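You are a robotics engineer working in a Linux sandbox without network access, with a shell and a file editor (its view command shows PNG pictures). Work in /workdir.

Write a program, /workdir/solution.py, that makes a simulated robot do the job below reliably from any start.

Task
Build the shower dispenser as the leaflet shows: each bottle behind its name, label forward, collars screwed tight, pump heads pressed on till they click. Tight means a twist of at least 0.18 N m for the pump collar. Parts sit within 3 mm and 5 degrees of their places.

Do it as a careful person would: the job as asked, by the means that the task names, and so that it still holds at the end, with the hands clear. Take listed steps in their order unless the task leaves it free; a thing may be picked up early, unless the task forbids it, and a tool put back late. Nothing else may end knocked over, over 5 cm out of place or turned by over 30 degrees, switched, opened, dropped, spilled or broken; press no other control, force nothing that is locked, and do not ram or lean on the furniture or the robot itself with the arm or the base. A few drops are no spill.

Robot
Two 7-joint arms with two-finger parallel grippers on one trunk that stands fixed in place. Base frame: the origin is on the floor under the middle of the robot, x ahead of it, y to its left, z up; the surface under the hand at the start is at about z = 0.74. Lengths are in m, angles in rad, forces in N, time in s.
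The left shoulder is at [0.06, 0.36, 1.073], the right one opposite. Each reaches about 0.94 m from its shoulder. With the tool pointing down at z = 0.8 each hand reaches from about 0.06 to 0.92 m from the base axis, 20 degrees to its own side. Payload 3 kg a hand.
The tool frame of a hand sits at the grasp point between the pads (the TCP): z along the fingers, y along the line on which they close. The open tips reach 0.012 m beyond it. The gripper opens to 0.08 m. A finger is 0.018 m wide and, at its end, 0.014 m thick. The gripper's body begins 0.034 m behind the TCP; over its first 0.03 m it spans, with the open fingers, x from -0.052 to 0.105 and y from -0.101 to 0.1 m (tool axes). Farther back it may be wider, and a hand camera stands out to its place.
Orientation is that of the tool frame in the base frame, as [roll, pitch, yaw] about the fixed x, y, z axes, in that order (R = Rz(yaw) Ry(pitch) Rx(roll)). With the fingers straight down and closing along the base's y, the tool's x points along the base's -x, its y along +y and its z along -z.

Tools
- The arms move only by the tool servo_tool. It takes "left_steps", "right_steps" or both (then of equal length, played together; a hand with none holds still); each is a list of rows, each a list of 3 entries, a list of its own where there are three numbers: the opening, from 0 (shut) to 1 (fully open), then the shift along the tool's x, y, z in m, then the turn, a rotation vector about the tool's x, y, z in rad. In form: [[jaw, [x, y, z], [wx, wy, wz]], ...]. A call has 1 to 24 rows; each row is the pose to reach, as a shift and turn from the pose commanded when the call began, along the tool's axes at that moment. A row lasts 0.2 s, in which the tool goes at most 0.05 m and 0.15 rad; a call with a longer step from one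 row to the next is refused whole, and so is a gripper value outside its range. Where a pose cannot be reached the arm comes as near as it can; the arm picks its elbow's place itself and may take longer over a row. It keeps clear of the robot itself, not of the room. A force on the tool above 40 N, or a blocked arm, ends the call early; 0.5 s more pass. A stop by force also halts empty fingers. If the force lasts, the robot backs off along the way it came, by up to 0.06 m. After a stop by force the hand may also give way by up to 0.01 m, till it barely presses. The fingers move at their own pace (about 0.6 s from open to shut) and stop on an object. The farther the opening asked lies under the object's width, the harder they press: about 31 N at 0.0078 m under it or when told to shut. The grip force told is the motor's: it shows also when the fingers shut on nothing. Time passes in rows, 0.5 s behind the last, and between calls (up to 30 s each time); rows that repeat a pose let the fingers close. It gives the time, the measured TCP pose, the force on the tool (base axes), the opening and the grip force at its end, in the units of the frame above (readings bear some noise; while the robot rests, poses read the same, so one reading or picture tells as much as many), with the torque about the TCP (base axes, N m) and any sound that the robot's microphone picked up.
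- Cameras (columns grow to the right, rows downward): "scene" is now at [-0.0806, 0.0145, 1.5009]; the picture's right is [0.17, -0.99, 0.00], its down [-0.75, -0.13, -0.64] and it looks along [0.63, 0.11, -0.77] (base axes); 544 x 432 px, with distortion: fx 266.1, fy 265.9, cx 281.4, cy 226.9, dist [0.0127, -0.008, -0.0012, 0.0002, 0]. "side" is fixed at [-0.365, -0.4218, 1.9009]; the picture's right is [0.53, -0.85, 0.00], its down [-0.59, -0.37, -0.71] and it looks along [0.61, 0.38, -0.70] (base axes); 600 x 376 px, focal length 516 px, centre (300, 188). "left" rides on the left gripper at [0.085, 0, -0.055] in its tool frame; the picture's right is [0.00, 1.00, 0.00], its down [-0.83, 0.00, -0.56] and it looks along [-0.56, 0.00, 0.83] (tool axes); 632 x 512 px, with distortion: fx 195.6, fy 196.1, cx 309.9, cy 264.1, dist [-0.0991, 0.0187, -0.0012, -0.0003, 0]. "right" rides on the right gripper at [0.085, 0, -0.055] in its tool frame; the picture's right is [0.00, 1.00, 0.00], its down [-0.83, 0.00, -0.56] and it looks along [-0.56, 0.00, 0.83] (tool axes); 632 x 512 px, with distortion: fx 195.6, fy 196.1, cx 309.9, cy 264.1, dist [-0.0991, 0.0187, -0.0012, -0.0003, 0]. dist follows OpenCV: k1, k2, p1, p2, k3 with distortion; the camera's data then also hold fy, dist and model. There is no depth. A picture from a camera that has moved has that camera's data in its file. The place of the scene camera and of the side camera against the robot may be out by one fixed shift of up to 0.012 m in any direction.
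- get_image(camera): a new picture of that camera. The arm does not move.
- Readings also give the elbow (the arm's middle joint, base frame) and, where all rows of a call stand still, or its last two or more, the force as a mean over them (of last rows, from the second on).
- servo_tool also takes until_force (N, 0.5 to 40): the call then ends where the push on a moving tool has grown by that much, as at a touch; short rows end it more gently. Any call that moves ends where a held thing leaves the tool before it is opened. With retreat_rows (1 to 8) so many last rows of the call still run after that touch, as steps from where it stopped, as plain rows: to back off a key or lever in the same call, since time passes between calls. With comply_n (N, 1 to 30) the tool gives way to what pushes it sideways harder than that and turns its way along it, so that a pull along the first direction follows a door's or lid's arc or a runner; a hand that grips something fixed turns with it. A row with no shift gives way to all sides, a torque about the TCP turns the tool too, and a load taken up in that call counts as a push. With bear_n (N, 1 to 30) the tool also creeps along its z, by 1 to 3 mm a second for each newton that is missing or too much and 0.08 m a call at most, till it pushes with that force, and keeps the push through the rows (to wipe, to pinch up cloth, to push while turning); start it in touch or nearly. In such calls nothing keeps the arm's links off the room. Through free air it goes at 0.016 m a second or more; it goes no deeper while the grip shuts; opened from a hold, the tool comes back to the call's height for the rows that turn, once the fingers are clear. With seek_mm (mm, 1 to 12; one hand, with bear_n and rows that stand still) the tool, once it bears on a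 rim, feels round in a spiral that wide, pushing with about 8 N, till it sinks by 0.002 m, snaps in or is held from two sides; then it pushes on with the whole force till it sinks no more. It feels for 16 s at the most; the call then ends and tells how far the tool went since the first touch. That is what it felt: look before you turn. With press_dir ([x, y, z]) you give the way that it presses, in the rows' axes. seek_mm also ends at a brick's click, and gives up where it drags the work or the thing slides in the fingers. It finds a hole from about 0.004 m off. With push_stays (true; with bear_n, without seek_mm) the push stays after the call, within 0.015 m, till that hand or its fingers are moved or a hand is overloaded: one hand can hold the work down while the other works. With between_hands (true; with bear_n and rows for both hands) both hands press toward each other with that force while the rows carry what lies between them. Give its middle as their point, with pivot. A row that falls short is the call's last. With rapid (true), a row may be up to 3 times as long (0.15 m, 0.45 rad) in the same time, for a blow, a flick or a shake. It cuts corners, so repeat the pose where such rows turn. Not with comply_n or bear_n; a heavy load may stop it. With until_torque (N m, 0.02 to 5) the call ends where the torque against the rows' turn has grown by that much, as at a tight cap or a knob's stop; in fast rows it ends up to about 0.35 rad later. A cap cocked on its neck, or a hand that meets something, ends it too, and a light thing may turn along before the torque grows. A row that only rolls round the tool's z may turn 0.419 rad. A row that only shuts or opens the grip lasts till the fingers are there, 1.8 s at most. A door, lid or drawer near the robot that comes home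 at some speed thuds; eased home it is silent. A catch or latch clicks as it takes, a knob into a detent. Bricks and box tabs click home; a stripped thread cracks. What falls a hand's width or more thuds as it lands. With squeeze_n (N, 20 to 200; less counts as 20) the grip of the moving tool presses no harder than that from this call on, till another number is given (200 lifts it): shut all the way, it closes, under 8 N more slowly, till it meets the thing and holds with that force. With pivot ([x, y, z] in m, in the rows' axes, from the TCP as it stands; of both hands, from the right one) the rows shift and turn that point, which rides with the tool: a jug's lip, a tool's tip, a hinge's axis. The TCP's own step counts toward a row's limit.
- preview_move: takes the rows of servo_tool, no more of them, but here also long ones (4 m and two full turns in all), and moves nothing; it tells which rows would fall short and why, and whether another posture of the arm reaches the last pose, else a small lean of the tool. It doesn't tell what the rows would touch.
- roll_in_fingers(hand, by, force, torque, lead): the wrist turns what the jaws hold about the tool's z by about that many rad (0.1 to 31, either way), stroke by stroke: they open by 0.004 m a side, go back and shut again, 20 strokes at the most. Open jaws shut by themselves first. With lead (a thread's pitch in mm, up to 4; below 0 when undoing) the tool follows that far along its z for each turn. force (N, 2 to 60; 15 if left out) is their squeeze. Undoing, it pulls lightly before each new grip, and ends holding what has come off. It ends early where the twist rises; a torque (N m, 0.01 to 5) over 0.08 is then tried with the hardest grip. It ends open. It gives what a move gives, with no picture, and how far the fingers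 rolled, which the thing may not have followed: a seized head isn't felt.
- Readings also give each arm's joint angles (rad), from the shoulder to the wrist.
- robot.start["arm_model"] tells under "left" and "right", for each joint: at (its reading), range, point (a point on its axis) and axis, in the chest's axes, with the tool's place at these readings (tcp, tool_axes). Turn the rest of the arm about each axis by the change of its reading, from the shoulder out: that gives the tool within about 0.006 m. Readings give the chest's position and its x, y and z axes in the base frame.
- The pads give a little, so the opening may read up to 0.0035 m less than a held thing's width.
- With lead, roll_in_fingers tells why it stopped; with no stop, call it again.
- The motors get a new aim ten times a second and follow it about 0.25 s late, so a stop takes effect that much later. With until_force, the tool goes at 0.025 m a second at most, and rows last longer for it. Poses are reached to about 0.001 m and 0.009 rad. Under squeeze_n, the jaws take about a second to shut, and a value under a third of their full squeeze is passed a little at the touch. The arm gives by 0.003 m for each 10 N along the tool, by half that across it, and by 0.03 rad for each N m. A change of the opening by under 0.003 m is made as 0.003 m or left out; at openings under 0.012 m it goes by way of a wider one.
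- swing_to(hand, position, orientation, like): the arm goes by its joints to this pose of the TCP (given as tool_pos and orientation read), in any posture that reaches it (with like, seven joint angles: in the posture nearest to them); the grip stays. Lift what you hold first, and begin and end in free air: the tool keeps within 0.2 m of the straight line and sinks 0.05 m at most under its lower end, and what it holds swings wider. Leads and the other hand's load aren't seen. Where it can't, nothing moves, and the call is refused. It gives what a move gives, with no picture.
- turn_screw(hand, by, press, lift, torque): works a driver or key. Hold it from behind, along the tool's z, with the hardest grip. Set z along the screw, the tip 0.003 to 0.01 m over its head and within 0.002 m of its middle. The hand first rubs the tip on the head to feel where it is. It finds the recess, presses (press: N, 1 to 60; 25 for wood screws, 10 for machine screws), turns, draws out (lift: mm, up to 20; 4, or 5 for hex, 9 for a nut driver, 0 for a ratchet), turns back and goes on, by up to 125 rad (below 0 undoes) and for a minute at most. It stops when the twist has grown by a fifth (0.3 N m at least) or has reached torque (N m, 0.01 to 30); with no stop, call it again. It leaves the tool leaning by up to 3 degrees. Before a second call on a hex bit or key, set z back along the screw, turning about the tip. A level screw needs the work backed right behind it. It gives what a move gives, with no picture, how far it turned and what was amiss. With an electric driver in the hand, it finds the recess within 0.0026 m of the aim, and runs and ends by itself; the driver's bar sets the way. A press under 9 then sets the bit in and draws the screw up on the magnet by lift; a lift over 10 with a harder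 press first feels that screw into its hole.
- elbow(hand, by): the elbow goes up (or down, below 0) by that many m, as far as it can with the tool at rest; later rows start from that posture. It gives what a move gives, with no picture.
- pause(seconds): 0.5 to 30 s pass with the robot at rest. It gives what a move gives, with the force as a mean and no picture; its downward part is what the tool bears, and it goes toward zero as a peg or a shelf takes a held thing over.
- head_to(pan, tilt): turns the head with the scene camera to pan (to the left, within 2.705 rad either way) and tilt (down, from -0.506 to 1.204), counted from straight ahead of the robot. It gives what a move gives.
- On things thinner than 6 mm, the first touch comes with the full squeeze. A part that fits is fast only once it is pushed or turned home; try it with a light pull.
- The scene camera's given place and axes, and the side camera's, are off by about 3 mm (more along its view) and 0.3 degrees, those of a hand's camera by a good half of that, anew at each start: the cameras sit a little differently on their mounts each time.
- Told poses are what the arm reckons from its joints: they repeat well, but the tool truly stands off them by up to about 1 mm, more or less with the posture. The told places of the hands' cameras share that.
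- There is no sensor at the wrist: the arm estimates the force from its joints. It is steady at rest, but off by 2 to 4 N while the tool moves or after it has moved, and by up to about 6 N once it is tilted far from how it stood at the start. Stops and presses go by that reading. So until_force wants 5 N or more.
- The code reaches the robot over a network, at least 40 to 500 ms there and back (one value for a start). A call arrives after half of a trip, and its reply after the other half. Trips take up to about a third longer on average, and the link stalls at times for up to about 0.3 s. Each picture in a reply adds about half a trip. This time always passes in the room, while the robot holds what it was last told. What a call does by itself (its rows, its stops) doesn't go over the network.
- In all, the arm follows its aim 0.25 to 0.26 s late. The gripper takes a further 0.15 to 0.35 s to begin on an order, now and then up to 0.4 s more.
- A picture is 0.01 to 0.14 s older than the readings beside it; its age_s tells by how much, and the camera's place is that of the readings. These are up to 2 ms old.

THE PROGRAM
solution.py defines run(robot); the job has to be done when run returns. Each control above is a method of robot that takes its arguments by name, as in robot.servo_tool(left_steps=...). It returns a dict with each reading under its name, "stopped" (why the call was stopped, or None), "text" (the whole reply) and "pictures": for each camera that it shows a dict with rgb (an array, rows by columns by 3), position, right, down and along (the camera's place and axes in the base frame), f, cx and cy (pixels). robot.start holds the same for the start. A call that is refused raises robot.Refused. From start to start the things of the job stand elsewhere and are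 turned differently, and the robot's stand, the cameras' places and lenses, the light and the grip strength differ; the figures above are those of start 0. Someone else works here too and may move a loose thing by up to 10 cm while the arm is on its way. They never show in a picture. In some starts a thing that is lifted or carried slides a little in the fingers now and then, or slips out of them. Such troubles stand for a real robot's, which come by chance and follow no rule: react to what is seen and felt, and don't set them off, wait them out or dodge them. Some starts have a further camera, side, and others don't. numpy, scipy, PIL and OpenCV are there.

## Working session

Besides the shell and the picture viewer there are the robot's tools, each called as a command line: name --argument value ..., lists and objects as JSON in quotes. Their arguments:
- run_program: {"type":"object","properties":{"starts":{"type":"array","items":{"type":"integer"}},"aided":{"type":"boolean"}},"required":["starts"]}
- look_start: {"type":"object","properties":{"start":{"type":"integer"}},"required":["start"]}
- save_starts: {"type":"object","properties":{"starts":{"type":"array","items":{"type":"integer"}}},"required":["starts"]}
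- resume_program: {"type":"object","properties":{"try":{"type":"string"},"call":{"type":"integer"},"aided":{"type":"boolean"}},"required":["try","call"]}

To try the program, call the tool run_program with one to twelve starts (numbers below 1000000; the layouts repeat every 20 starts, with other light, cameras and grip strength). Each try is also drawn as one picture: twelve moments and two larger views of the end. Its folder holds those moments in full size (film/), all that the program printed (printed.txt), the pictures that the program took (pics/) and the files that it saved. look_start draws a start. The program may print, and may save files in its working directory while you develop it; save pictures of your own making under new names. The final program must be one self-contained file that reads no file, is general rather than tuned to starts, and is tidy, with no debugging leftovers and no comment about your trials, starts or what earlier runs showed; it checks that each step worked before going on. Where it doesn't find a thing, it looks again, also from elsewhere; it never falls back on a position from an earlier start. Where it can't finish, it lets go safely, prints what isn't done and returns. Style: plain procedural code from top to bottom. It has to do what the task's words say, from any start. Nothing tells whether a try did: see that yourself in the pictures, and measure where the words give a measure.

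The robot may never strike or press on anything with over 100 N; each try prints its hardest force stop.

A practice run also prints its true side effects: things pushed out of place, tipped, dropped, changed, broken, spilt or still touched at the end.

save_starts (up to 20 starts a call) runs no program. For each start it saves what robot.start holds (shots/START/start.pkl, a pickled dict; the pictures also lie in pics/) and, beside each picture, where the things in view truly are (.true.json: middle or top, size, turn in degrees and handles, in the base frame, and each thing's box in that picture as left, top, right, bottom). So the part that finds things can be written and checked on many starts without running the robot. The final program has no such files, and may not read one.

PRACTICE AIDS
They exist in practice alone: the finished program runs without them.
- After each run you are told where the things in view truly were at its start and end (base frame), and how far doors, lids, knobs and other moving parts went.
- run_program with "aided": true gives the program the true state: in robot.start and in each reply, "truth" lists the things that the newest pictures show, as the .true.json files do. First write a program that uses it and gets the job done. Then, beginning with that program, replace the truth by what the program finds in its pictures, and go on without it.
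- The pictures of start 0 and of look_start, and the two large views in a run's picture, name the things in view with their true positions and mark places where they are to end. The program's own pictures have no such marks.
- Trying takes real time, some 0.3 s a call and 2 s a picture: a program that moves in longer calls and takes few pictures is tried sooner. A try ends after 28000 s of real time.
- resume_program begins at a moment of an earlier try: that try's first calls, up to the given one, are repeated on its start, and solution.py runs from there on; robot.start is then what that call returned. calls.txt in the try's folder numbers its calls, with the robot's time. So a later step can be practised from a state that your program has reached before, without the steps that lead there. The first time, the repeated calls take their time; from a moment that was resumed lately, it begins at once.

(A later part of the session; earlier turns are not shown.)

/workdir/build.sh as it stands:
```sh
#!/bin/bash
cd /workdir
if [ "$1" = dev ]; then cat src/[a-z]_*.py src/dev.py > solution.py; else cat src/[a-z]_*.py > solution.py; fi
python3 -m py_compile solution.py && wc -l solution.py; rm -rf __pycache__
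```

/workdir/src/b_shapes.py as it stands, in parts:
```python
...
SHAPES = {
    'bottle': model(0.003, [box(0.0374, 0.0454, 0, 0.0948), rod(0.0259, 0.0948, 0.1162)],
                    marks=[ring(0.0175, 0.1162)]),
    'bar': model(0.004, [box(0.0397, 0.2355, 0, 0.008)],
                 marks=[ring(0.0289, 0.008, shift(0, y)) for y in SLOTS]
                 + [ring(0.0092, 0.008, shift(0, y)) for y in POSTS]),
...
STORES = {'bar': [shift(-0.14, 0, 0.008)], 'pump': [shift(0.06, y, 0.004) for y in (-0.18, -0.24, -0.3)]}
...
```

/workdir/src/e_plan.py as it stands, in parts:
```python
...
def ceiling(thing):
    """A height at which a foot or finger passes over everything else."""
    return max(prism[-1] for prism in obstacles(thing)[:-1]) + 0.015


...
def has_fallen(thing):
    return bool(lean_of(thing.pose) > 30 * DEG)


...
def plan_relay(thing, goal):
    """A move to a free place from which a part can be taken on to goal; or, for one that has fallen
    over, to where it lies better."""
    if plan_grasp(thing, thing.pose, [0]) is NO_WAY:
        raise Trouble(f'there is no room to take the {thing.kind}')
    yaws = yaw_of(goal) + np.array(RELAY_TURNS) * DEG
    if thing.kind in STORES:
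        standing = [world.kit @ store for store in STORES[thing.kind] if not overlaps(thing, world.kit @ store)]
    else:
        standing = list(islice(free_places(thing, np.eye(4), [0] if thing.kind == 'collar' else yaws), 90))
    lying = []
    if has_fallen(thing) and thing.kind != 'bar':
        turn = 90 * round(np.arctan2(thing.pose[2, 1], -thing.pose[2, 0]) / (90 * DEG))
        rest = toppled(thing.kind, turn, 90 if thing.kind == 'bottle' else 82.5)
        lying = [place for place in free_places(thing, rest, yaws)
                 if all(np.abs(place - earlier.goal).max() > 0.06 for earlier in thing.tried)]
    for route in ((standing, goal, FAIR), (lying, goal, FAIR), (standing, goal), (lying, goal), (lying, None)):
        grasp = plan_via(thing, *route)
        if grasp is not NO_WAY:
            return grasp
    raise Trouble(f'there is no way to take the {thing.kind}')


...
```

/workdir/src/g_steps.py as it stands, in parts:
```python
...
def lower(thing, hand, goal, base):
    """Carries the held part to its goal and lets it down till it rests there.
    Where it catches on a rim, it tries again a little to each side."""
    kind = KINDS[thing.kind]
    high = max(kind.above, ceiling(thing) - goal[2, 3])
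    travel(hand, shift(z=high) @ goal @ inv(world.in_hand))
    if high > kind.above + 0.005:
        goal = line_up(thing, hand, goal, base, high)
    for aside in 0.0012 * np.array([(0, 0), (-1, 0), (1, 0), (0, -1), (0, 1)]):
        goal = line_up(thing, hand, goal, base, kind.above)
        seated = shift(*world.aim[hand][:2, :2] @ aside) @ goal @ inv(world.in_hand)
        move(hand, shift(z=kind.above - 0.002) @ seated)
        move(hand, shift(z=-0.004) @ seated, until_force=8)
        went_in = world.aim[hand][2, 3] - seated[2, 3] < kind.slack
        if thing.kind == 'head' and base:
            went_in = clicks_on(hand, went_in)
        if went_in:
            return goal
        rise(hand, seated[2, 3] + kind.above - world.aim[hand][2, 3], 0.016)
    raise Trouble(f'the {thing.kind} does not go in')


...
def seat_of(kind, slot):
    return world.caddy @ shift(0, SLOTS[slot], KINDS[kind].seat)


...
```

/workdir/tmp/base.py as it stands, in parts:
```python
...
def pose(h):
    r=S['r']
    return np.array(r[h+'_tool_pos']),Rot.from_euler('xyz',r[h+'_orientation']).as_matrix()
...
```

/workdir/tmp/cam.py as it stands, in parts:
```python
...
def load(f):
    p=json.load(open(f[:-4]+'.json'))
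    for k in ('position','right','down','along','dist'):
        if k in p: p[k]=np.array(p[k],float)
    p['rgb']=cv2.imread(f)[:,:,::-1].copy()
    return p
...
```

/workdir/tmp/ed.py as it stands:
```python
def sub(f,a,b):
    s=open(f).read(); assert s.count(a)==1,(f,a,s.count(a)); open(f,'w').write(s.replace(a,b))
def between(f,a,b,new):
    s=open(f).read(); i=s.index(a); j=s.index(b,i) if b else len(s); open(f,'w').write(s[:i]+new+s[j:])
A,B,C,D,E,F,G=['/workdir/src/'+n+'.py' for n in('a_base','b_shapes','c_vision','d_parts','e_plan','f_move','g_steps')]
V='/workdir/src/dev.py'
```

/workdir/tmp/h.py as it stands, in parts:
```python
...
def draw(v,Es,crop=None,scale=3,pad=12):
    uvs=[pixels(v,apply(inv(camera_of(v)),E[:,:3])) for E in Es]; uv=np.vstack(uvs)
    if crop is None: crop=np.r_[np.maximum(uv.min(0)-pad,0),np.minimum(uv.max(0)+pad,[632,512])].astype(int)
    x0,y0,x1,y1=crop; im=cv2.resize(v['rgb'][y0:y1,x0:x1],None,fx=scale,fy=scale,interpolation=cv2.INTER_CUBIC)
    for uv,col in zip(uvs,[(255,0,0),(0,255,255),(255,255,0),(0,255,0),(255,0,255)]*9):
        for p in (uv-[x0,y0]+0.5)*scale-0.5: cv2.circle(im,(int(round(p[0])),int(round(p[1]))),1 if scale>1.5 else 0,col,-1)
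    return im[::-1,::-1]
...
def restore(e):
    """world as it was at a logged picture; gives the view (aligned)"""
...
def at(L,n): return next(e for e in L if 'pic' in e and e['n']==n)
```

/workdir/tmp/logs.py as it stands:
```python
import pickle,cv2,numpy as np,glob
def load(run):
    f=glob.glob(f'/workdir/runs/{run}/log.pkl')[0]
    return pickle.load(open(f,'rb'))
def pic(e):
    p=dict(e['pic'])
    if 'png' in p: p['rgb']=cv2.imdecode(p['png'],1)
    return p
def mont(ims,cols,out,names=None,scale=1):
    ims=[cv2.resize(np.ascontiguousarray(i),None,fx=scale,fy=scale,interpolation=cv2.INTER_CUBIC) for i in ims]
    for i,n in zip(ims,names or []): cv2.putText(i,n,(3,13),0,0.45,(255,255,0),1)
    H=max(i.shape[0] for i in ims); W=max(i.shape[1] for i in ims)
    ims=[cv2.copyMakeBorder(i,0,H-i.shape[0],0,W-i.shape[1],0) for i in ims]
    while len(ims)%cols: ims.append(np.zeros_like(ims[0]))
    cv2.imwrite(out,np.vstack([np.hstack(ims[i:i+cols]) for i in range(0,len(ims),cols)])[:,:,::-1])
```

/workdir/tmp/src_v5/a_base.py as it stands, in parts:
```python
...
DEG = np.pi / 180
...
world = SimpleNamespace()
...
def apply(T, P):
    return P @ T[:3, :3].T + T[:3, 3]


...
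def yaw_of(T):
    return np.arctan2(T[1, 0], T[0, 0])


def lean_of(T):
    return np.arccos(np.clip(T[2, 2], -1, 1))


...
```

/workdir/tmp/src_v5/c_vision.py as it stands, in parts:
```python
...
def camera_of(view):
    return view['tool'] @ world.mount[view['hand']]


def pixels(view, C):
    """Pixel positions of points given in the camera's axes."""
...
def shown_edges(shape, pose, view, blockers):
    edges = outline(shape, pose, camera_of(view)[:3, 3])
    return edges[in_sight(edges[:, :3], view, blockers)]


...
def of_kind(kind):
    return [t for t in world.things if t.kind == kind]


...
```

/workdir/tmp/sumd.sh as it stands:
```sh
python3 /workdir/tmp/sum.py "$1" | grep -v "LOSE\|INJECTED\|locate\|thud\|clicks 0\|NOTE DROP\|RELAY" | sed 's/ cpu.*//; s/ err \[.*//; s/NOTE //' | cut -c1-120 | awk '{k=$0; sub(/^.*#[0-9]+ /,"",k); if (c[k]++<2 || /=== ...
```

run_program --starts '[335,338,340,341,342,343,344,347]' --aided true

```text
start 335: the program ran to its end; ended at 629 s after 402 calls; force stops 0; side effects: none; picture: runs/045_start335/film.png
truly, at the start (base frame, m): locking bar middle [0.52, 0.05, 0.764], turned -90.0 degrees; square shampoo bottle middle [0.62, 0.3, 0.81], turned -90.0 degrees; dispenser pump middle [0.72, -0.13, 0.808], turned -90.0 degrees; square conditioner bottle middle [0.72, 0.23, 0.81], turned -90.0 degrees; dispenser pump middle [0.72, -0.19, 0.808], turned -90.0 degrees; square shower gel bottle middle [0.72, 0.34, 0.81], turned -90.0 degrees; dispenser pump middle [0.72, -0.25, 0.808], turned -90.0 degrees; pump collar middle [0.643, -0.13, 0.759], turned 5.0 degrees; pump head middle [0.536, -0.125, 0.761], turned -90.0 degrees; pump collar middle [0.63, -0.191, 0.759], turned -90.0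 degrees; pump head middle [0.536, -0.191, 0.761], turned -90.0 degrees; pump collar middle [0.63, -0.257, 0.759], turned -90.0 degrees; pump head middle [0.536, -0.257, 0.761], turned -90.0 degrees; letter flap of flat 8 middle [0.492, -0.546, 1.04], turned to -0.0 degrees (shut 0.0, open 80.0); letter box door of flat 8 middle [0.492, -0.546, 1.007], turned to 0.0 degrees (shut 0.0, open 88.0); letter box door of flat 6 middle [0.492, -0.546, 1.132], turned to 0.0 degrees (shut 0.0, open 88.0)
truly, at the end (base frame, m): locking bar middle [0.52, 0.05, 0.764], turned -90.0 degrees; square shampoo bottle middle [0.66, 0.118, 0.817], turned -90.0 degrees; dispenser pump middle [0.72, -0.13, 0.808], turned -90.0 degrees; square conditioner bottle middle [0.66, 0.05, 0.817], turned -90.0 degrees; dispenser pump middle [0.72, -0.19, 0.808], turned -90.0 degrees; square shower gel bottle middle [0.661, -0.017, 0.817], turned -90.0 degrees; dispenser pump middle [0.72, -0.25, 0.808], turned -90.0 degrees; pump collar middle [0.643, -0.13, 0.759], turned 5.0 degrees; pump head middle [0.536, -0.125, 0.761], turned -90.0 degrees; pump collar middle [0.63, -0.191, 0.759], turned -90.0 degrees; pump head middle [0.536, -0.191, 0.761], turned -90.0 degrees; pump collar middle [0.63, -0.257, 0.759], turned -90.0 degrees; pump head middle [0.536, -0.257, 0.761], turned -90.0 degrees; letter flap of flat 8 middle [0.492, -0.546, 1.04], turned to -0.0 degrees (shut 0.0, open 80.0); letter box door of flat 8 middle [0.492, -0.546, 1.007], turned to 0.0 degrees (shut 0.0, open 88.0); letter box door of flat 6 middle [0.492, -0.546, 1.132], turned to 0.0 degrees (shut 0.0, open 88.0)
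truly, parts that move: letter flap of flat 8 turns from 0 (shut) to 80 (open) degrees: -0 at the start, -0 to -0 on the way, -0 at the end; letter box door of flat 8 turns from 0 (shut) to 88 (open) degrees: 0 at the start, 0 to 0 on the way, 0 at the end; letter box door of flat 6 turns from 0 (shut) to 88 (open) degrees: 0 at the start, 0 to 0 on the way, 0 at the end; letter flap of flat 7 turns from 0 (shut) to 80 (open) degrees: -0 at the start, -0 to -0 on the way, -0 at the end
The dispenser is built.

start 338: the program ran to its end; ended at 215 s after 137 calls; force stops 0; side effects: none; picture: runs/045_start338/film.png
truly, at the start (base frame, m): locking bar middle [0.47, -0.05, 0.764], turned -90.0 degrees; square shampoo bottle middle [0.57, 0.2, 0.81], turned -90.0 degrees; dispenser pump middle [0.67, -0.23, 0.808], turned -90.0 degrees; square conditioner bottle middle [0.67, 0.13, 0.81], turned -90.0 degrees; dispenser pump middle [0.67, -0.29, 0.808], turned -90.0 degrees; square shower gel bottle middle [0.686, 0.236, 0.81], turned -179.0 degrees; dispenser pump middle [0.67, -0.35, 0.808], turned -90.0 degrees; pump collar middle [0.58, -0.225, 0.759], turned -90.0 degrees; pump head middle [0.486, -0.225, 0.761], turned -90.0 degrees; pump collar middle [0.58, -0.291, 0.759], turned -90.0 degrees; pump head middle [0.486, -0.291, 0.761], turned -90.0 degrees; pump collar middle [0.576, -0.376, 0.759], turned 164.0 degrees; pump head middle [0.506, -0.362, 0.761], turned 164.0 degrees; letter flap of flat 8 middle [0.442, -0.646, 1.04], turned to -0.0 degrees (shut 0.0, open 80.0); letter box door of flat 8 middle [0.442, -0.646, 1.007], turned to 0.0 degrees (shut 0.0, open 88.0); letter box door of flat 6 middle [0.442,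 -0.646, 1.132], turned to 0.0 degrees (shut 0.0, open 88.0)
truly, at the end (base frame, m): locking bar middle [0.47, -0.05, 0.764], turned -90.0 degrees; square shampoo bottle middle [0.61, 0.018, 0.817], turned -91.0 degrees; dispenser pump middle [0.67, -0.23, 0.808], turned -90.0 degrees; square conditioner bottle middle [0.61, -0.05, 0.817], turned -90.0 degrees; dispenser pump middle [0.67, -0.29, 0.808], turned -90.0 degrees; square shower gel bottle middle [0.61, -0.119, 0.817], turned -90.0 degrees; dispenser pump middle [0.67, -0.35, 0.808], turned -90.0 degrees; pump collar middle [0.58, -0.225, 0.759], turned -90.0 degrees; pump head middle [0.486, -0.225, 0.761], turned -90.0 degrees; pump collar middle [0.58, -0.291, 0.759], turned -90.0 degrees; pump head middle [0.486, -0.291, 0.761], turned -90.0 degrees; pump collar middle [0.576, -0.376, 0.759], turned 164.0 degrees; pump head middle [0.506, -0.362, 0.761], turned 164.0 degrees; letter flap of flat 8 middle [0.442, -0.646, 1.04], turned to -0.0 degrees (shut 0.0, open 80.0); letter box door of flat 8 middle [0.442, -0.646, 1.007], turned to 0.0 degrees (shut 0.0, open 88.0); letter box door of flat 6 middle [0.442, -0.646, 1.132], turned to 0.0 degrees (shut 0.0, open 88.0)
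truly, parts that move: letter flap of flat 8 turns from 0 (shut) to 80 (open) degrees: -0 at the start, -0 to -0 on the way, -0 at the end; letter box door of flat 8 turns from 0 (shut) to 88 (open) degrees: 0 at the start, 0 to 0 on the way, 0 at the end; letter box door of flat 6 turns from 0 (shut) to 88 (open) degrees: 0 at the start, 0 to 0 on the way, 0 at the end; letter box lock of flat 7 turns from 0 (shut) to 90 (open) degrees: 0 at the start, 0 to 0 on the way, 0 at the end; letter flap of flat 7 turns from 0 (shut) to 80 (open) degrees: -0 at the start, -0 to -0 on the way, -0 at the end
The dispenser is built.

start 340: the program ran to its end; ended at 447 s after 248 calls; force stops 0; side effects: none; picture: runs/045_start340/film.png
truly, at the start (base frame, m): locking bar middle [0.42, 0.1, 0.764], turned -90.0 degrees; square shampoo bottle middle [0.534, 0.339, 0.81], turned -100.0 degrees; dispenser pump middle [0.62, -0.08, 0.808], turned -90.0 degrees; square conditioner bottle middle [0.62, 0.28, 0.81], turned -90.0 degrees; dispenser pump middle [0.62, -0.14, 0.808], turned -90.0 degrees; square shower gel bottle middle [0.602, 0.388, 0.81], turned 88.0 degrees; dispenser pump middle [0.62, -0.2, 0.808], turned -90.0 degrees; pump collar middle [0.53, -0.075, 0.759], turned -90.0 degrees; pump head middle [0.436, -0.075, 0.761], turned -90.0 degrees; pump collar middle [0.53, -0.141, 0.759], turned -90.0 degrees; pump head middle [0.436, -0.141, 0.761], turned -90.0 degrees; pump collar middle [0.53, -0.207, 0.759], turned -90.0 degrees; pump head middle [0.467, -0.184, 0.761], turned 123.0 degrees; letter flap of flat 8 middle [0.392, -0.496, 1.04], turned to -0.0 degrees (shut 0.0, open 80.0); letter box door of flat 8 middle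 [0.392, -0.496, 1.007], turned to 0.0 degrees (shut 0.0, open 88.0); letter box lock of flat 7 middle [0.562, -0.51, 0.99], turned to 0.0 degrees (shut 0.0, open 90.0)
truly, at the end (base frame, m): locking bar middle [0.42, 0.1, 0.764], turned -90.0 degrees; square shampoo bottle middle [0.56, 0.168, 0.817], turned -91.0 degrees; dispenser pump middle [0.62, -0.08, 0.808], turned -90.0 degrees; square conditioner bottle middle [0.56, 0.101, 0.817], turned -90.0 degrees; dispenser pump middle [0.62, -0.14, 0.808], turned -90.0 degrees; square shower gel bottle middle [0.561, 0.032, 0.817], turned -90.0 degrees; dispenser pump middle [0.62, -0.2, 0.808], turned -90.0 degrees; pump collar middle [0.53, -0.075, 0.759], turned -90.0 degrees; pump head middle [0.436, -0.075, 0.761], turned -90.0 degrees; pump collar middle [0.53, -0.141, 0.759], turned -90.0 degrees; pump head middle [0.436, -0.141, 0.761], turned -90.0 degrees; pump collar middle [0.53, -0.207, 0.759], turned -90.0 degrees; pump head middle [0.467, -0.184, 0.761], turned 123.0 degrees; letter flap of flat 8 middle [0.392, -0.496, 1.04], turned to -0.0 degrees (shut 0.0, open 80.0); letter box door of flat 8 middle [0.392, -0.496, 1.007], turned to 0.0 degrees (shut 0.0, open 88.0); letter box door of flat 6 middle [0.392, -0.496, 1.132], turned to 0.0 degrees (shut 0.0, open 88.0)
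truly, parts that move: letter flap of flat 8 turns from 0 (shut) to 80 (open) degrees: -0 at the start, -0 to -0 on the way, -0 at the end; letter box door of flat 8 turns from 0 (shut) to 88 (open) degrees: 0 at the start, 0 to 0 on the way, 0 at the end; letter box lock of flat 7 turns from 0 (shut) to 90 (open) degrees: 0 at the start, 0 to 0 on the way, 0 at the end; letter flap of flat 7 turns from 0 (shut) to 80 (open) degrees: -0 at the start, -0 to -0 on the way, -0 at the end; letter box door of flat 6 turns from 0 (shut) to 88 (open) degrees: 0 at the start, 0 to 0 on the way, 0 at the end
The dispenser is built.

start 341: the program ran to its end; ended at 643 s after 319 calls; force stops 1, the hardest at 40 N; side effects: none; picture: runs/045_start341/film.png
truly, at the start (base frame, m): locking bar middle [0.47, 0.15, 0.764], turned -90.0 degrees; square shampoo bottle middle [0.57, 0.4, 0.81], turned -90.0 degrees; dispenser pump middle [0.67, -0.03, 0.808], turned -90.0 degrees; square conditioner bottle middle [0.67, 0.33, 0.81], turned -90.0 degrees; dispenser pump middle [0.67, -0.09, 0.808], turned -90.0 degrees; square shower gel bottle middle [0.67, 0.44, 0.81], turned -90.0 degrees; dispenser pump middle [0.67, -0.15, 0.808], turned -90.0 degrees; pump collar middle [0.58, -0.025, 0.759], turned -90.0 degrees; pump head middle [0.486, -0.025, 0.761], turned -90.0 degrees; pump collar middle [0.58, -0.091, 0.759], turned -90.0 degrees; pump head middle [0.486, -0.091, 0.761], turned -90.0 degrees; pump collar middle [0.58, -0.157, 0.759], turned -90.0 degrees; pump head middle [0.48, -0.169, 0.761], turned -95.0 degrees; dispenser caddy middle [0.61, 0.15, 0.817], turned -90.0 degrees; letter box door of flat 8 middle [0.442, -0.446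, 1.007], turned to 0.0 degrees (shut 0.0, open 88.0); letter flap of flat 8 middle [0.442, -0.446, 1.04], turned to -0.0 degrees (shut 0.0, open 80.0)
truly, at the end (base frame, m): locking bar middle [0.47, 0.15, 0.764], turned -90.0 degrees; square shampoo bottle middle [0.61, 0.219, 0.817], turned -90.0 degrees; dispenser pump middle [0.67, -0.03, 0.808], turned -90.0 degrees; square conditioner bottle middle [0.609, 0.151, 0.817], turned -90.0 degrees; dispenser pump middle [0.67, -0.09, 0.808], turned -90.0 degrees; square shower gel bottle middle [0.61, 0.082, 0.817], turned -90.0 degrees; dispenser pump middle [0.67, -0.15, 0.808], turned -90.0 degrees; pump collar middle [0.58, -0.025, 0.759], turned -90.0 degrees; pump head middle [0.486, -0.025, 0.761], turned -90.0 degrees; pump collar middle [0.58, -0.091, 0.759], turned -90.0 degrees; pump head middle [0.486, -0.091, 0.761], turned -90.0 degrees; pump collar middle [0.58, -0.157, 0.759], turned -90.0 degrees; pump head middle [0.48, -0.169, 0.761], turned -95.0 degrees; letter flap of flat 8 middle [0.442, -0.446, 1.04], turned to -0.0 degrees (shut 0.0, open 80.0); letter box door of flat 8 middle [0.442, -0.446, 1.007], turned to 0.0 degrees (shut 0.0, open 88.0); letter box door of flat 6 middle [0.442, -0.446, 1.132], turned to 0.0 degrees (shut 0.0, open 88.0)
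truly, parts that move: letter box door of flat 8 turns from 0 (shut) to 88 (open) degrees: 0 at the start, 0 to 0 on the way, 0 at the end; letter flap of flat 8 turns from 0 (shut) to 80 (open) degrees: -0 at the start, -0 to -0 on the way, -0 at the end; letter box door of flat 6 turns from 0 (shut) to 88 (open) degrees: 0 at the start, 0 to 0 on the way, 0 at the end; letter box lock of flat 7 turns from 0 (shut) to 90 (open) degrees: 0 at the start, 0 to 0 on the way, 0 at the end; letter flap of flat 7 turns from 0 (shut) to 80 (open) degrees: -0 at the start, -0 to -0 on the way, -0 at the end
The dispenser is built.

start 342: the program ran to its end; ended at 1019 s after 265 calls; force stops 0; side effects: none; picture: runs/045_start342/film.png
truly, at the start (base frame, m): locking bar middle [0.62, 0.05, 0.764], turned -90.0 degrees; square shampoo bottle middle [0.72, 0.3, 0.81], turned -90.0 degrees; dispenser pump middle [0.82, -0.13, 0.808], turned -90.0 degrees; square conditioner bottle middle [0.82, 0.23, 0.81], turned -90.0 degrees; dispenser pump middle [0.82, -0.19, 0.808], turned -90.0 degrees; square shower gel bottle middle [0.832, 0.355, 0.81], turned 2.0 degrees; dispenser pump middle [0.82, -0.25, 0.808], turned -90.0 degrees; pump collar middle [0.73, -0.125, 0.759], turned -90.0 degrees; pump head middle [0.636, -0.125, 0.761], turned -90.0 degrees; pump collar middle [0.739, -0.184, 0.759], turned -84.0 degrees; pump head middle [0.636, -0.191, 0.761], turned -90.0 degrees; pump collar middle [0.739, -0.274, 0.759], turned -63.0 degrees; pump head middle [0.636, -0.257, 0.761], turned -90.0 degrees; letter flap of flat 8 middle [0.592, -0.546, 1.04], turned to -0.0 degrees (shut 0.0, open 80.0); letter box door of flat 8 middle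 [0.592, -0.546, 1.007], turned to 0.0 degrees (shut 0.0, open 88.0); letter box door of flat 6 middle [0.592, -0.546, 1.132], turned to 0.0 degrees (shut 0.0, open 88.0)
truly, at the end (base frame, m): locking bar middle [0.62, 0.05, 0.764], turned -90.0 degrees; square shampoo bottle middle [0.807, 0.213, 0.782], turned -69.0 degrees; dispenser pump middle [0.82, -0.13, 0.808], turned -90.0 degrees; square conditioner bottle middle [0.76, 0.051, 0.817], turned -90.0 degrees; dispenser pump middle [0.82, -0.19, 0.808], turned -90.0 degrees; square shower gel bottle middle [0.761, -0.017, 0.817], turned -90.0 degrees; dispenser pump middle [0.82, -0.25, 0.808], turned -90.0 degrees; pump collar middle [0.73, -0.125, 0.759], turned -90.0 degrees; pump head middle [0.636, -0.125, 0.761], turned -90.0 degrees; pump collar middle [0.739, -0.184, 0.759], turned -84.0 degrees; pump head middle [0.636, -0.191, 0.761], turned -90.0 degrees; pump collar middle [0.739, -0.274, 0.759], turned -63.0 degrees; pump head middle [0.636, -0.257, 0.761], turned -90.0 degrees; letter flap of flat 8 middle [0.592, -0.546, 1.04], turned to -0.0 degrees (shut 0.0, open 80.0); letter box door of flat 8 middle [0.592, -0.546, 1.007], turned to 0.0 degrees (shut 0.0, open 88.0); letter box door of flat 6 middle [0.592, -0.546, 1.132], turned to 0.0 degrees (shut 0.0, open 88.0)
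truly, parts that move: letter flap of flat 8 turns from 0 (shut) to 80 (open) degrees: -0 at the start, -0 to -0 on the way, -0 at the end; letter box door of flat 8 turns from 0 (shut) to 88 (open) degrees: 0 at the start, 0 to 0 on the way, 0 at the end; letter box door of flat 6 turns from 0 (shut) to 88 (open) degrees: 0 at the start, 0 to 0 on the way, 0 at the end; letter box door of flat 7 turns from 0 (shut) to 88 (open) degrees: 0 at the start, 0 to 0 on the way, 0 at the end; letter flap of flat 7 turns from 0 (shut) to 80 (open) degrees: -0 at the start, -0 to -0 on the way, -0 at the end
Stopped: there is no way to take the bottle. Not done: bottles, locking bar, pumps, collars, pump heads.

start 343: the program ran to its end; ended at 527 s after 299 calls; force stops 0; side effects: none; picture: runs/045_start343/film.png
truly, at the start (base frame, m): locking bar middle [0.57, 0.0, 0.764], turned -90.0 degrees; square shampoo bottle middle [0.665, 0.237, 0.81], turned -69.0 degrees; dispenser pump middle [0.77, -0.18, 0.808], turned -90.0 degrees; square conditioner bottle middle [0.77, 0.18, 0.81], turned -90.0 degrees; dispenser pump middle [0.77, -0.24, 0.808], turned -90.0 degrees; square shower gel bottle middle [0.77, 0.29, 0.81], turned -90.0 degrees; dispenser pump middle [0.77, -0.3, 0.808], turned -90.0 degrees; pump collar middle [0.68, -0.175, 0.759], turned -90.0 degrees; pump head middle [0.586, -0.175, 0.761], turned -90.0 degrees; pump collar middle [0.68, -0.241, 0.759], turned -90.0 degrees; pump head middle [0.586, -0.241, 0.761], turned -90.0 degrees; pump collar middle [0.68, -0.307, 0.759], turned -90.0 degrees; pump head middle [0.586, -0.307, 0.761], turned -90.0 degrees; dispenser caddy middle [0.71, 0.0, 0.817], turned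 -90.0 degrees; letter flap of flat 8 middle [0.542, -0.596, 1.04], turned to -0.0 degrees (shut 0.0, open 80.0); letter box door of flat 6 middle [0.542, -0.596, 1.132], turned to 0.0 degrees (shut 0.0, open 88.0)
truly, at the end (base frame, m): locking bar middle [0.57, 0.0, 0.764], turned -90.0 degrees; square shampoo bottle middle [0.709, 0.067, 0.817], turned -90.0 degrees; dispenser pump middle [0.77, -0.18, 0.808], turned -90.0 degrees; square conditioner bottle middle [0.71, 0.0, 0.817], turned -90.0 degrees; dispenser pump middle [0.77, -0.24, 0.808], turned -90.0 degrees; square shower gel bottle middle [0.71, -0.067, 0.817], turned -90.0 degrees; dispenser pump middle [0.77, -0.3, 0.808], turned -90.0 degrees; pump collar middle [0.68, -0.175, 0.759], turned -90.0 degrees; pump head middle [0.586, -0.175, 0.761], turned -90.0 degrees; pump collar middle [0.68, -0.241, 0.759], turned -90.0 degrees; pump head middle [0.586, -0.241, 0.761], turned -90.0 degrees; pump collar middle [0.68, -0.307, 0.759], turned -90.0 degrees; pump head middle [0.586, -0.307, 0.761], turned -90.0 degrees; letter flap of flat 8 middle [0.542, -0.596, 1.04], turned to -0.0 degrees (shut 0.0, open 80.0); letter box door of flat 8 middle [0.542, -0.596, 1.007], turned to 0.0 degrees (shut 0.0, open 88.0); letter box door of flat 6 middle [0.542, -0.596, 1.132], turned to 0.0 degrees (shut 0.0, open 88.0)
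truly, parts that move: letter flap of flat 8 turns from 0 (shut) to 80 (open) degrees: -0 at the start, -0 to -0 on the way, -0 at the end; letter box door of flat 6 turns from 0 (shut) to 88 (open) degrees: 0 at the start, 0 to 0 on the way, 0 at the end; letter box door of flat 8 turns from 0 (shut) to 88 (open) degrees: 0 at the start, 0 to 0 on the way, 0 at the end; letter box door of flat 7 turns from 0 (shut) to 88 (open) degrees: 0 at the start, 0 to 0 on the way, 0 at the end; letter flap of flat 7 turns from 0 (shut) to 80 (open) degrees: -0 at the start, -0 to -0 on the way, -0 at the end
The dispenser is built.

start 344: the program ran to its end; ended at 336 s after 172 calls; force stops 0; side effects: none; picture: runs/045_start344/film.png
truly, at the start (base frame, m): locking bar middle [0.62, 0.0, 0.764], turned -90.0 degrees; square shampoo bottle middle [0.706, 0.239, 0.81], turned 178.0 degrees; dispenser pump middle [0.82, -0.18, 0.808], turned -90.0 degrees; square conditioner bottle middle [0.82, 0.18, 0.81], turned -90.0 degrees; dispenser pump middle [0.82, -0.24, 0.808], turned -90.0 degrees; square shower gel bottle middle [0.82, 0.29, 0.81], turned -90.0 degrees; dispenser pump middle [0.82, -0.3, 0.808], turned -90.0 degrees; pump collar middle [0.73, -0.175, 0.759], turned -90.0 degrees; pump head middle [0.641, -0.155, 0.761], turned -90.0 degrees; pump collar middle [0.73, -0.241, 0.759], turned -90.0 degrees; pump head middle [0.636, -0.241, 0.761], turned -90.0 degrees; pump collar middle [0.73, -0.307, 0.759], turned -90.0 degrees; pump head middle [0.636, -0.307, 0.761], turned -90.0 degrees; letter flap of flat 8 middle [0.592, -0.596, 1.04], turned to -0.0 degrees (shut 0.0, open 80.0); letter box door of flat 8 middle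 [0.592, -0.596, 1.007], turned to 0.0 degrees (shut 0.0, open 88.0); letter box door of flat 6 middle [0.592, -0.596, 1.132], turned to 0.0 degrees (shut 0.0, open 88.0)
truly, at the end (base frame, m): locking bar middle [0.62, 0.0, 0.764], turned -90.0 degrees; square shampoo bottle middle [0.759, 0.068, 0.817], turned -90.0 degrees; dispenser pump middle [0.82, -0.18, 0.808], turned -90.0 degrees; square conditioner bottle middle [0.76, 0.0, 0.817], turned -91.0 degrees; dispenser pump middle [0.82, -0.24, 0.808], turned -90.0 degrees; square shower gel bottle middle [0.76, -0.068, 0.817], turned -90.0 degrees; dispenser pump middle [0.82, -0.3, 0.808], turned -90.0 degrees; pump collar middle [0.73, -0.175, 0.759], turned -90.0 degrees; pump head middle [0.641, -0.155, 0.761], turned -90.0 degrees; pump collar middle [0.73, -0.241, 0.759], turned -90.0 degrees; pump head middle [0.636, -0.241, 0.761], turned -90.0 degrees; pump collar middle [0.73, -0.307, 0.759], turned -90.0 degrees; pump head middle [0.636, -0.307, 0.761], turned -90.0 degrees; letter flap of flat 8 middle [0.592, -0.596, 1.04], turned to -0.0 degrees (shut 0.0, open 80.0); letter box door of flat 8 middle [0.592, -0.596, 1.007], turned to 0.0 degrees (shut 0.0, open 88.0); letter box door of flat 6 middle [0.592, -0.596, 1.132], turned to 0.0 degrees (shut 0.0, open 88.0)
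truly, parts that move: letter flap of flat 8 turns from 0 (shut) to 80 (open) degrees: -0 at the start, -0 to -0 on the way, -0 at the end; letter box door of flat 8 turns from 0 (shut) to 88 (open) degrees: 0 at the start, 0 to 0 on the way, 0 at the end; letter box door of flat 6 turns from 0 (shut) to 88 (open) degrees: 0 at the start, 0 to 0 on the way, 0 at the end; letter flap of flat 7 turns from 0 (shut) to 80 (open) degrees: -0 at the start, -0 to -0 on the way, -0 at the end
The dispenser is built.

start 347: the program ran to its end; ended at 237 s after 121 calls; force stops 0; side effects: none; picture: runs/045_start347/film.png
truly, at the start (base frame, m): locking bar middle [0.52, 0.0, 0.764], turned -90.0 degrees; square shampoo bottle middle [0.62, 0.25, 0.81], turned -90.0 degrees; dispenser pump middle [0.72, -0.18, 0.808], turned -90.0 degrees; square conditioner bottle middle [0.72, 0.18, 0.81], turned -90.0 degrees; dispenser pump middle [0.72, -0.24, 0.808], turned -90.0 degrees; square shower gel bottle middle [0.709, 0.275, 0.81], turned 42.0 degrees; dispenser pump middle [0.72, -0.3, 0.808], turned -90.0 degrees; pump collar middle [0.63, -0.175, 0.759], turned -90.0 degrees; pump head middle [0.536, -0.175, 0.761], turned -90.0 degrees; pump collar middle [0.63, -0.241, 0.759], turned -90.0 degrees; pump head middle [0.536, -0.241, 0.761], turned -90.0 degrees; pump collar middle [0.63, -0.307, 0.759], turned -90.0 degrees; pump head middle [0.537, -0.319, 0.761], turned 11.0 degrees; letter flap of flat 8 middle [0.492, -0.596, 1.04], turned to -0.0 degrees (shut 0.0, open 80.0); letter box door of flat 6 middle [0.492, -0.596, 1.132], turned to 0.0 degrees (shut 0.0, open 88.0); letter box door of flat 8 middle [0.492, -0.596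, 1.007], turned to 0.0 degrees (shut 0.0, open 88.0)
truly, at the end (base frame, m): locking bar middle [0.52, 0.0, 0.764], turned -90.0 degrees; square shampoo bottle middle [0.66, 0.067, 0.817], turned -90.0 degrees; dispenser pump middle [0.72, -0.18, 0.808], turned -90.0 degrees; square conditioner bottle middle [0.66, 0.0, 0.817], turned -90.0 degrees; dispenser pump middle [0.72, -0.24, 0.808], turned -90.0 degrees; square shower gel bottle middle [0.66, -0.068, 0.817], turned -90.0 degrees; dispenser pump middle [0.72, -0.3, 0.808], turned -90.0 degrees; pump collar middle [0.63, -0.175, 0.759], turned -90.0 degrees; pump head middle [0.536, -0.175, 0.761], turned -90.0 degrees; pump collar middle [0.63, -0.241, 0.759], turned -90.0 degrees; pump head middle [0.536, -0.241, 0.761], turned -90.0 degrees; pump collar middle [0.63, -0.307, 0.759], turned -90.0 degrees; pump head middle [0.537, -0.319, 0.761], turned 11.0 degrees; letter flap of flat 8 middle [0.492, -0.596, 1.04], turned to -0.0 degrees (shut 0.0, open 80.0); letter box door of flat 8 middle [0.492, -0.596, 1.007], turned to 0.0 degrees (shut 0.0, open 88.0); letter box door of flat 6 middle [0.492, -0.596, 1.132], turned to 0.0 degrees (shut 0.0, open 88.0)
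truly, parts that move: letter flap of flat 8 turns from 0 (shut) to 80 (open) degrees: -0 at the start, -0 to -0 on the way, -0 at the end; letter box door of flat 6 turns from 0 (shut) to 88 (open) degrees: 0 at the start, 0 to 0 on the way, 0 at the end; letter box door of flat 8 turns from 0 (shut) to 88 (open) degrees: 0 at the start, 0 to 0 on the way, 0 at the end; letter box door of flat 7 turns from 0 (shut) to 88 (open) degrees: 0 at the start, 0 to 0 on the way, 0 at the end
The dispenser is built.
```

```bash
cd /workdir; cp -r src tmp/src_v6; sh tmp/sumd.sh '045_*' | grep -v "NOT YET\|held change" | awk '/=====/{f=($2~/34[12]/)} f||/=====|TROUBLE|leant/' | cut -c1-110; grep -n "STOP.*force\|STOP.*N" -B7 -A3 runs/045_start341/log.txt | cut -c1-170 | head -24
cd tmp; cat > t48.py <<'E'
from h import *
ims=[]
for run,name,ns in eval(sys.argv[1]):
    L=load(run); P=[e for e in L if 'pic' in e]
    for n in ns:
        i=int(np.argmin([abs(e['n']-n) for e in P])); e=P[i]; v=restore(e)
        tr=[x for x in e['truth'] if name in x['name']][0]; c=np.array(tr['centre'])
        T=min([t['pose'] for t in (P[i+1] if 'round' in e['tag'] else e)['things'] if t['kind']=='bottle' and t['pose'] is not None],key=lambda T:norm(apply(T,np.array([0,0,.058]))-c))
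        print(e['n'],e['tag'],np.round(1000*apply(inv(world.kit),c)),tr['yaw'],tr['tilt'],'lean %.0f'%(lean_of(T)/DEG),T[2,:3])
        u=pixels(v,apply(inv(camera_of(v)),c)); u=np.clip(u,120,[632-120,512-120]).astype(int)
        ims.append(draw(v,[shown_edges(SHAPES['bottle'],T,v,[])],crop=np.r_[u-120,u+120],scale=1.4))
mont(ims,4,'/workdir/tmp/m.png')
E
```

```text
===== 045_start335 628 #402  END
  [bottle 1] 102 #49  TROUBLE a part has been moved
  [bottle 0] 264 #159  TROUBLE the bottle does not go in
  [bottle 0] 371 #232  TROUBLE the bottle does not go in
  [bottle 2] 517 #325  TROUBLE stopped in row 4 (left hand): the held thing left the tool; the commanded pose 
===== 045_start338 215 #137  END
  [bottle 0] 74 #33  TROUBLE stopped in row 6 (left hand): the held thing left the tool; the commanded pose is
  [bottle 2] 161 #98  TROUBLE stopped in row 4 (left hand): the held thing left the tool; the commanded pose i
===== 045_start340 447 #248  END
  [bottle 1] 236 #135  TROUBLE the bottle is not seen in the fingers
  [bottle 1] 274 #151  TROUBLE a part has been moved
===== 045_start341 643 #319  END
  [bottle 0] 96 #44  round bottle (56.6 254.6 19.9 y-0 l68.5)
  [bottle 1] 255 #94  round bottle (81.3 63.9 21.7 y3 l89.1)
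  [bottle 2] 368 #163  TROUBLE a part has been moved
  [bottle 2] 380 #171  round bottle (58.2 250.2 23.7 y-1 l91.9)
  [bottle 0] 468 #217  TROUBLE stopped in row 1 (left hand): the force on the tool passed its limit at 40 N (t
===== 045_start342 1018 #265  END
  [bottle 0] 95 #44  round bottle (22.9 192.7 21.4 y-75 l89.3)
  [bottle 2] 162 #86  round bottle (-5.6 144.9 34.6 y-83 l94.2)
  [bottle 2] 202 #92  round bottle (21.1 207.8 21.0 y-66 l89.1)
  [bottle 0] 351 #160  TROUBLE a part has been moved
  [bottle 0] 363 #169  round bottle (-7.0 142.7 27.4 y-68 l88.9)
  [bottle 2] 430 #193  TROUBLE there is no way to take the bottle
  [bottle 2] 467 #198  TROUBLE there is no way to take the bottle
===== 045_start343 527 #299  END
  [bottle 1] 464 #255  TROUBLE the bottle is not where it was put
===== 045_start344 336 #172  END
===== 045_start347 237 #121  END
87- 422 #195  RELAY (-115.0 250.1 22.7 y90 l90.0)
88- 422 #195  pick left cost 7.9 tilt 90 yaw -90 open 61 (-115.0 250.1 22.7 y90 l90.0)
89- 442 #199  hover (58.0 250.1 26.5 y-1 l93.0) err [ 0.8 56.7 26.3] y173 true tilt 90
90- 449 #203  picked open 38.0 36.0
91- 458 #209  held change [ 0.8 -3.3 -1. ] [-3.5 -0.5  0.8] err [-57.7   0.4  23. ] y-33 true tilt 87
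92- 461 #212  held change [-0.1 -0.1 -0. ] [-0.   0.1  0.3] err [-57.4   0.2  23.9] y-126 true tilt 90
93- 465 #215  held change [ 0.4 -0.2  0. ] [-0.  -0.3  0.8] err [-57.7   0.4  23.3] y-128 true tilt 90
94: 466 #217  STOP stopped in row 1 (left hand): the force on the tool passed its limit at 40 N (the readings are from after the stop); the commanded pose is now the meas
95- 468 #217  TROUBLE stopped in row 1 (left hand): the force on the tool passed its limit at 40 N (the readings are from after the stop); the commanded pose is now the m
96- 489 #228  caddy (-0.2 0.1 -0.0 y0 l0.0) 0.05 0.63 1.00 
97- 489 #228  == install bottle 0 (57.0 250.5 28.9 y-1 l93.0)
```

```bash
cd /workdir/tmp; python3 - <<'E'
from h import *
L=load('045_start341')
for e in L:
    if 'call' in e and 203<=e['n']<=220 and 'left_elbow' in e['r']: r=e['r']; print(e['n'],e['call'][:5],r['left_tool_pos'],r['left_orientation'],r['left_contact_force'],r['left_joint angles'])
E
awk -F'#' '{n=$2+0} (n>=105&&n<=160)||(n>=175&&n<=200)' ../runs/045_start335/log.txt | grep "pick\|hover\|held\|TROU" | cut -c1-130 | head -14;  awk -F'#' '{n=$2+0} (n>=170&&n<=199)' ../runs/045_start342/log.txt | grep -v caddy| cut -c1-130 | tail -6
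python3 t48.py "[('045_start341','gel',(199,215)),('045_start335','gel',(118,156,229)),('045_start342','sham',(92,169,198))]"
```

```text
203 servo [0.6668, 0.3212, 0.7798] [-3.115, -0.051, 1.552] [0.7, -0.2, -0.8] [-0.312, 0.7, 0.384, 1.927, -0.51, 0.642, -1.175]
204 servo [0.667, 0.321, 0.9261] [-3.114, -0.051, 1.552] [1.0, -0.4, -2.9] [-0.403, 0.417, 0.513, 1.95, -0.325, 0.881, -1.3]
205 servo [0.5753, 0.399, 0.9271] [3.135, -0.004, 3.136] [0.8, -1.0, -1.2] [-0.379, 0.127, 0.304, 2.327, -0.07, 0.698, -0.028]
206 servo [0.5757, 0.3987, 0.9027] [3.135, -0.002, -3.14] [1.2, -0.3, -2.5] [-0.372, 0.18, 0.293, 2.334, -0.099, 0.639, 0.0]
207 servo [0.5758, 0.3987, 0.9028] [3.135, -0.002, -3.14] [1.3, -0.4, -2.5] [-0.372, 0.18, 0.293, 2.334, -0.099, 0.639, -0.002]
208 pause [0.5758, 0.3987, 0.9028] [3.135, -0.002, -3.14] [1.2, -0.3, -2.6] [-0.372, 0.18, 0.293, 2.334, -0.099, 0.639, -0.002]
210 servo [0.5764, 0.4004, 0.9015] [-3.129, -0.056, 3.141] [0.1, -0.8, -1.6] [-0.377, 0.204, 0.295, 2.288, -0.079, 0.716, -0.024]
211 pause [0.5763, 0.4, 0.901] [-3.131, -0.059, -3.141] [-0.1, -1.3, -1.6] [-0.375, 0.206, 0.295, 2.288, -0.08, 0.719, -0.021]
213 servo [0.5772, 0.3998, 0.8091] [-3.131, -0.057, -3.141] [0.7, -0.9, -0.9] [-0.377, 0.426, 0.276, 2.278, -0.22, 0.524, 0.075]
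214 pause [0.5769, 0.3998, 0.8089] [-3.131, -0.059, 3.142] [0.9, -0.7, -0.8] [-0.377, 0.426, 0.276, 2.278, -0.22, 0.524, 0.075]
216 servo [0.5765, 0.4004, 0.807] [-3.114, -0.056, -3.133] [0.5, -0.3, -1.2] [-0.391, 0.431, 0.288, 2.279, -0.197, 0.513, 0.059]
217 servo [0.5761, 0.4, 0.7799] [-3.114, -0.056, -3.133] [0.4, -2.2, -0.4] [-0.367, 0.499, 0.257, 2.265, -0.229, 0.461, 0.08]
218 pause [0.5763, 0.4, 0.7799] [-3.114, -0.056, -3.133] [0.8, -1.9, -1.0] [-0.368, 0.499, 0.257, 2.265, -0.229, 0.461, 0.08]
219 servo [0.5762, 0.4001, 0.9249] [-3.112, -0.056, -3.133] [1.3, -1.1, -3.8] [-0.433, 0.157, 0.351, 2.279, -0.042, 0.771, -0.044]
220 servo [0.6663, 0.32, 0.925] [-3.089, -0.112, 1.562] [-0.3, -0.2, -1.6] [-0.398, 0.438, 0.529, 1.92, -0.401, 0.942, -1.225]
 187 #105  pick left cost 12.8 tilt 55 yaw -90 open 61 (30.0 200.0 0.0 y0 l0.0)
 208 #112  hover (52.0 256.7 19.5 y154 l89.1) err [-23.1 -50.8  19.9] y71 true tilt 90
 214 #116  picked open 38.0 44.5
 230 #126  held change [-0.2  2.6  5.3] [1.2 0.1 0.7] err [ 2.2 -0.   6.6] y180 true tilt 1
 232 #129  held change [ 0.  -0.1  0. ] [-0.1  0.  -0. ] err [ 2.7 -1.3  6.3] y180 true tilt 0
 236 #132  held change [-0.  -0.1 -0. ] [-0.1  0.   0. ] err [ 0.7 -1.7  5.1] y180 true tilt 0
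 242 #138  held change [-0.  -0.1 -0. ] [-0.1  0.  -0. ] err [ 2.1 -0.7  5.7] y180 true tilt 0
 248 #144  held change [-0. -0.  0.] [-0.1  0.  -0. ] err [ 2.4 -1.   6.4] y180 true tilt 1
 254 #150  held change [-0.  0.  0.] [-0.  0.  0.] err [ 1.7 -1.3  6.4] y-180 true tilt 0
 260 #156  held change [-0. -0.  0.] [-0.  0. -0.] err [ 0.7 -1.3  5.1] y-180 true tilt 1
 264 #159  TROUBLE the bottle does not go in
 294 #178  pick left cost 11.4 tilt 55 yaw -90 open 61 (30.0 200.0 0.0 y0 l0.0)
 315 #185  hover (50.0 254.9 23.4 y155 l92.1) err [-22.1 -50.6  23.8] y72 true tilt 90
 320 #189  picked open 38.0 44.3
 430 #193  seen (0.2 -67.5 7.2 y-0 l0.2) 0.56 err [-0.8 -0.6 -0.2] y-0 true tilt 0
 430 #193  INSTALLED bottle (0.2 -67.5 7.2 y-0 l0.2) err [-0.8 -0.6 -0.2] y-0 true tilt 0 cpu 318
 430 #193  == install bottle 2 (-7.0 142.7 27.4 y-68 l88.9)
 430 #193  TROUBLE there is no way to take the bottle
 467 #198  == install bottle 2 (-7.0 142.7 27.4 y-68 l88.9)
 467 #198  TROUBLE there is no way to take the bottle
199 outer/look [ 57. 193.  23.] 96.0 90 lean 92 [ 0.    1.   -0.03]
215 lower/look [-57. 250.  52.] 127.0 90 lean 90 [ 0.  1. -0.]
115 pick/pick [ 75. 307.  23.] -7.0 90 lean 89 [0.01 1.   0.02]
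156 lower/look [ 28. 202.  82.] 90.0 1 lean 0 [-0. -0.  1.]
229 lower/look [ 28. 201.  83.] 90.0 0 lean 0 [ 0. -0.  1.]
92 look_round/look [ 50. 160.  31.] -72.0 95 lean 94 [-0.88 -0.46 -0.07]
169 look_round/look [ 47. 163.  30.] -69.0 90 lean 89 [-0.7  -0.71  0.02]
198 regain/look [ 47. 163.  30.] -69.0 90 lean 89 [-0.7  -0.71  0.02]
```

View /workdir/tmp/m.png

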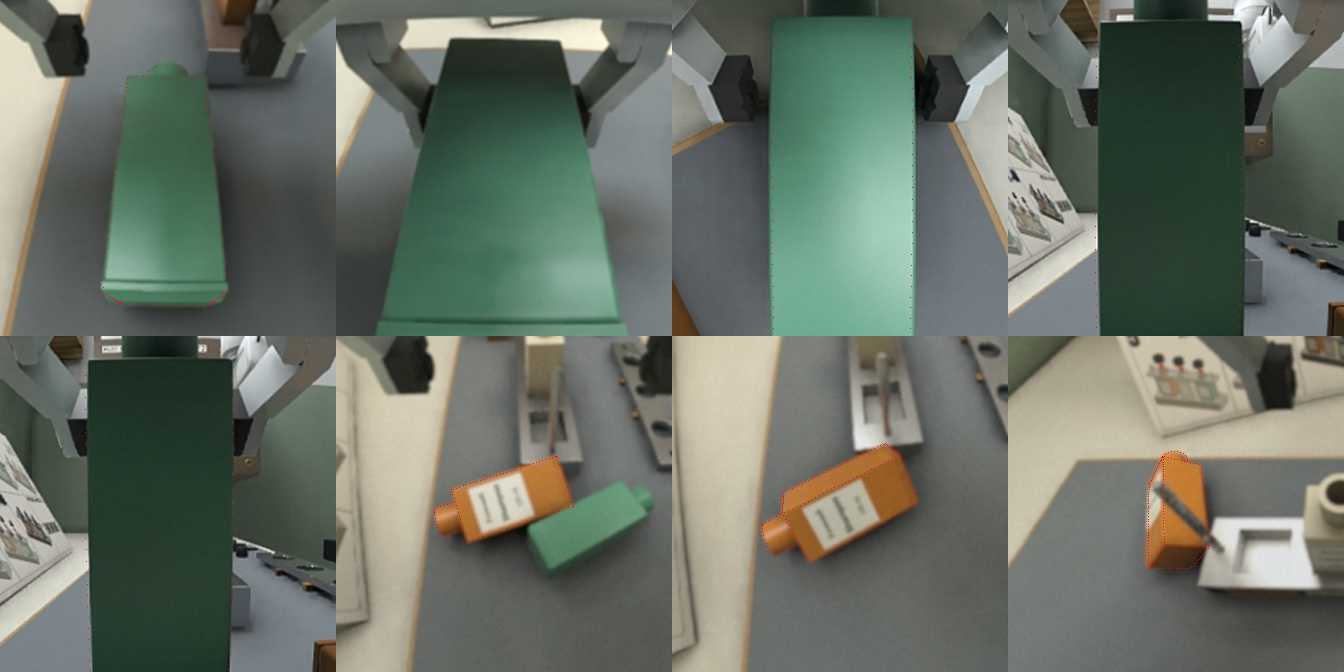

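```bash
cd /workdir/tmp && python3 - <<'E'
from ed import *
sub(E,"turn = 90 * round(np.arctan2(thing.pose[2, 1], -thing.pose[2, 0]) / (90 * DEG))","turn = 22.5 * round(np.arctan2(thing.pose[2, 1], -thing.pose[2, 0]) / (22.5 * DEG))")
sub(G,"""    high = max(kind.above, ceiling(thing) - goal[2, 3])
""","""    on_open_board = thing.seat is None and thing.kind not in STORES
    slack = 0.012 if on_open_board else kind.slack
    high = max(kind.above, ceiling(thing) - goal[2, 3])
""")
sub(G,"seated[2, 3] < kind.slack","seated[2, 3] < slack")
E
cat > t44.py <<'E'
from h import *
def rel(T):
    R = inv(world.kit) @ T
    return '(%.0f %.0f %.0f y%.0f l%.0f)' % (*(R[:3, 3] * 1000), yaw_of(R) / DEG, lean_of(R) / DEG)
L=load('045_start342'); v=restore(at(L,198))
th=[t for t in of_kind('bottle') if has_fallen(t)][0]
for _ in range(3):
    if not has_fallen(th): break
    t0=time.time(); g=plan_relay(th,seat_of('bottle',2)); print(g.cost,g.width,rel(g.goal),time.time()-t0); th.pose=g.goal; th.tried.append(g)
E
python3 t44.py; cd ..; ./build.sh dev
```

```text
8.615382004169128 0.026 (-147 165 29 y-50 l90) 13.283327341079712
6.937814194597758 0.026 (-150 200 0 y40 l0) 4.57597541809082
1805 solution.py
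```

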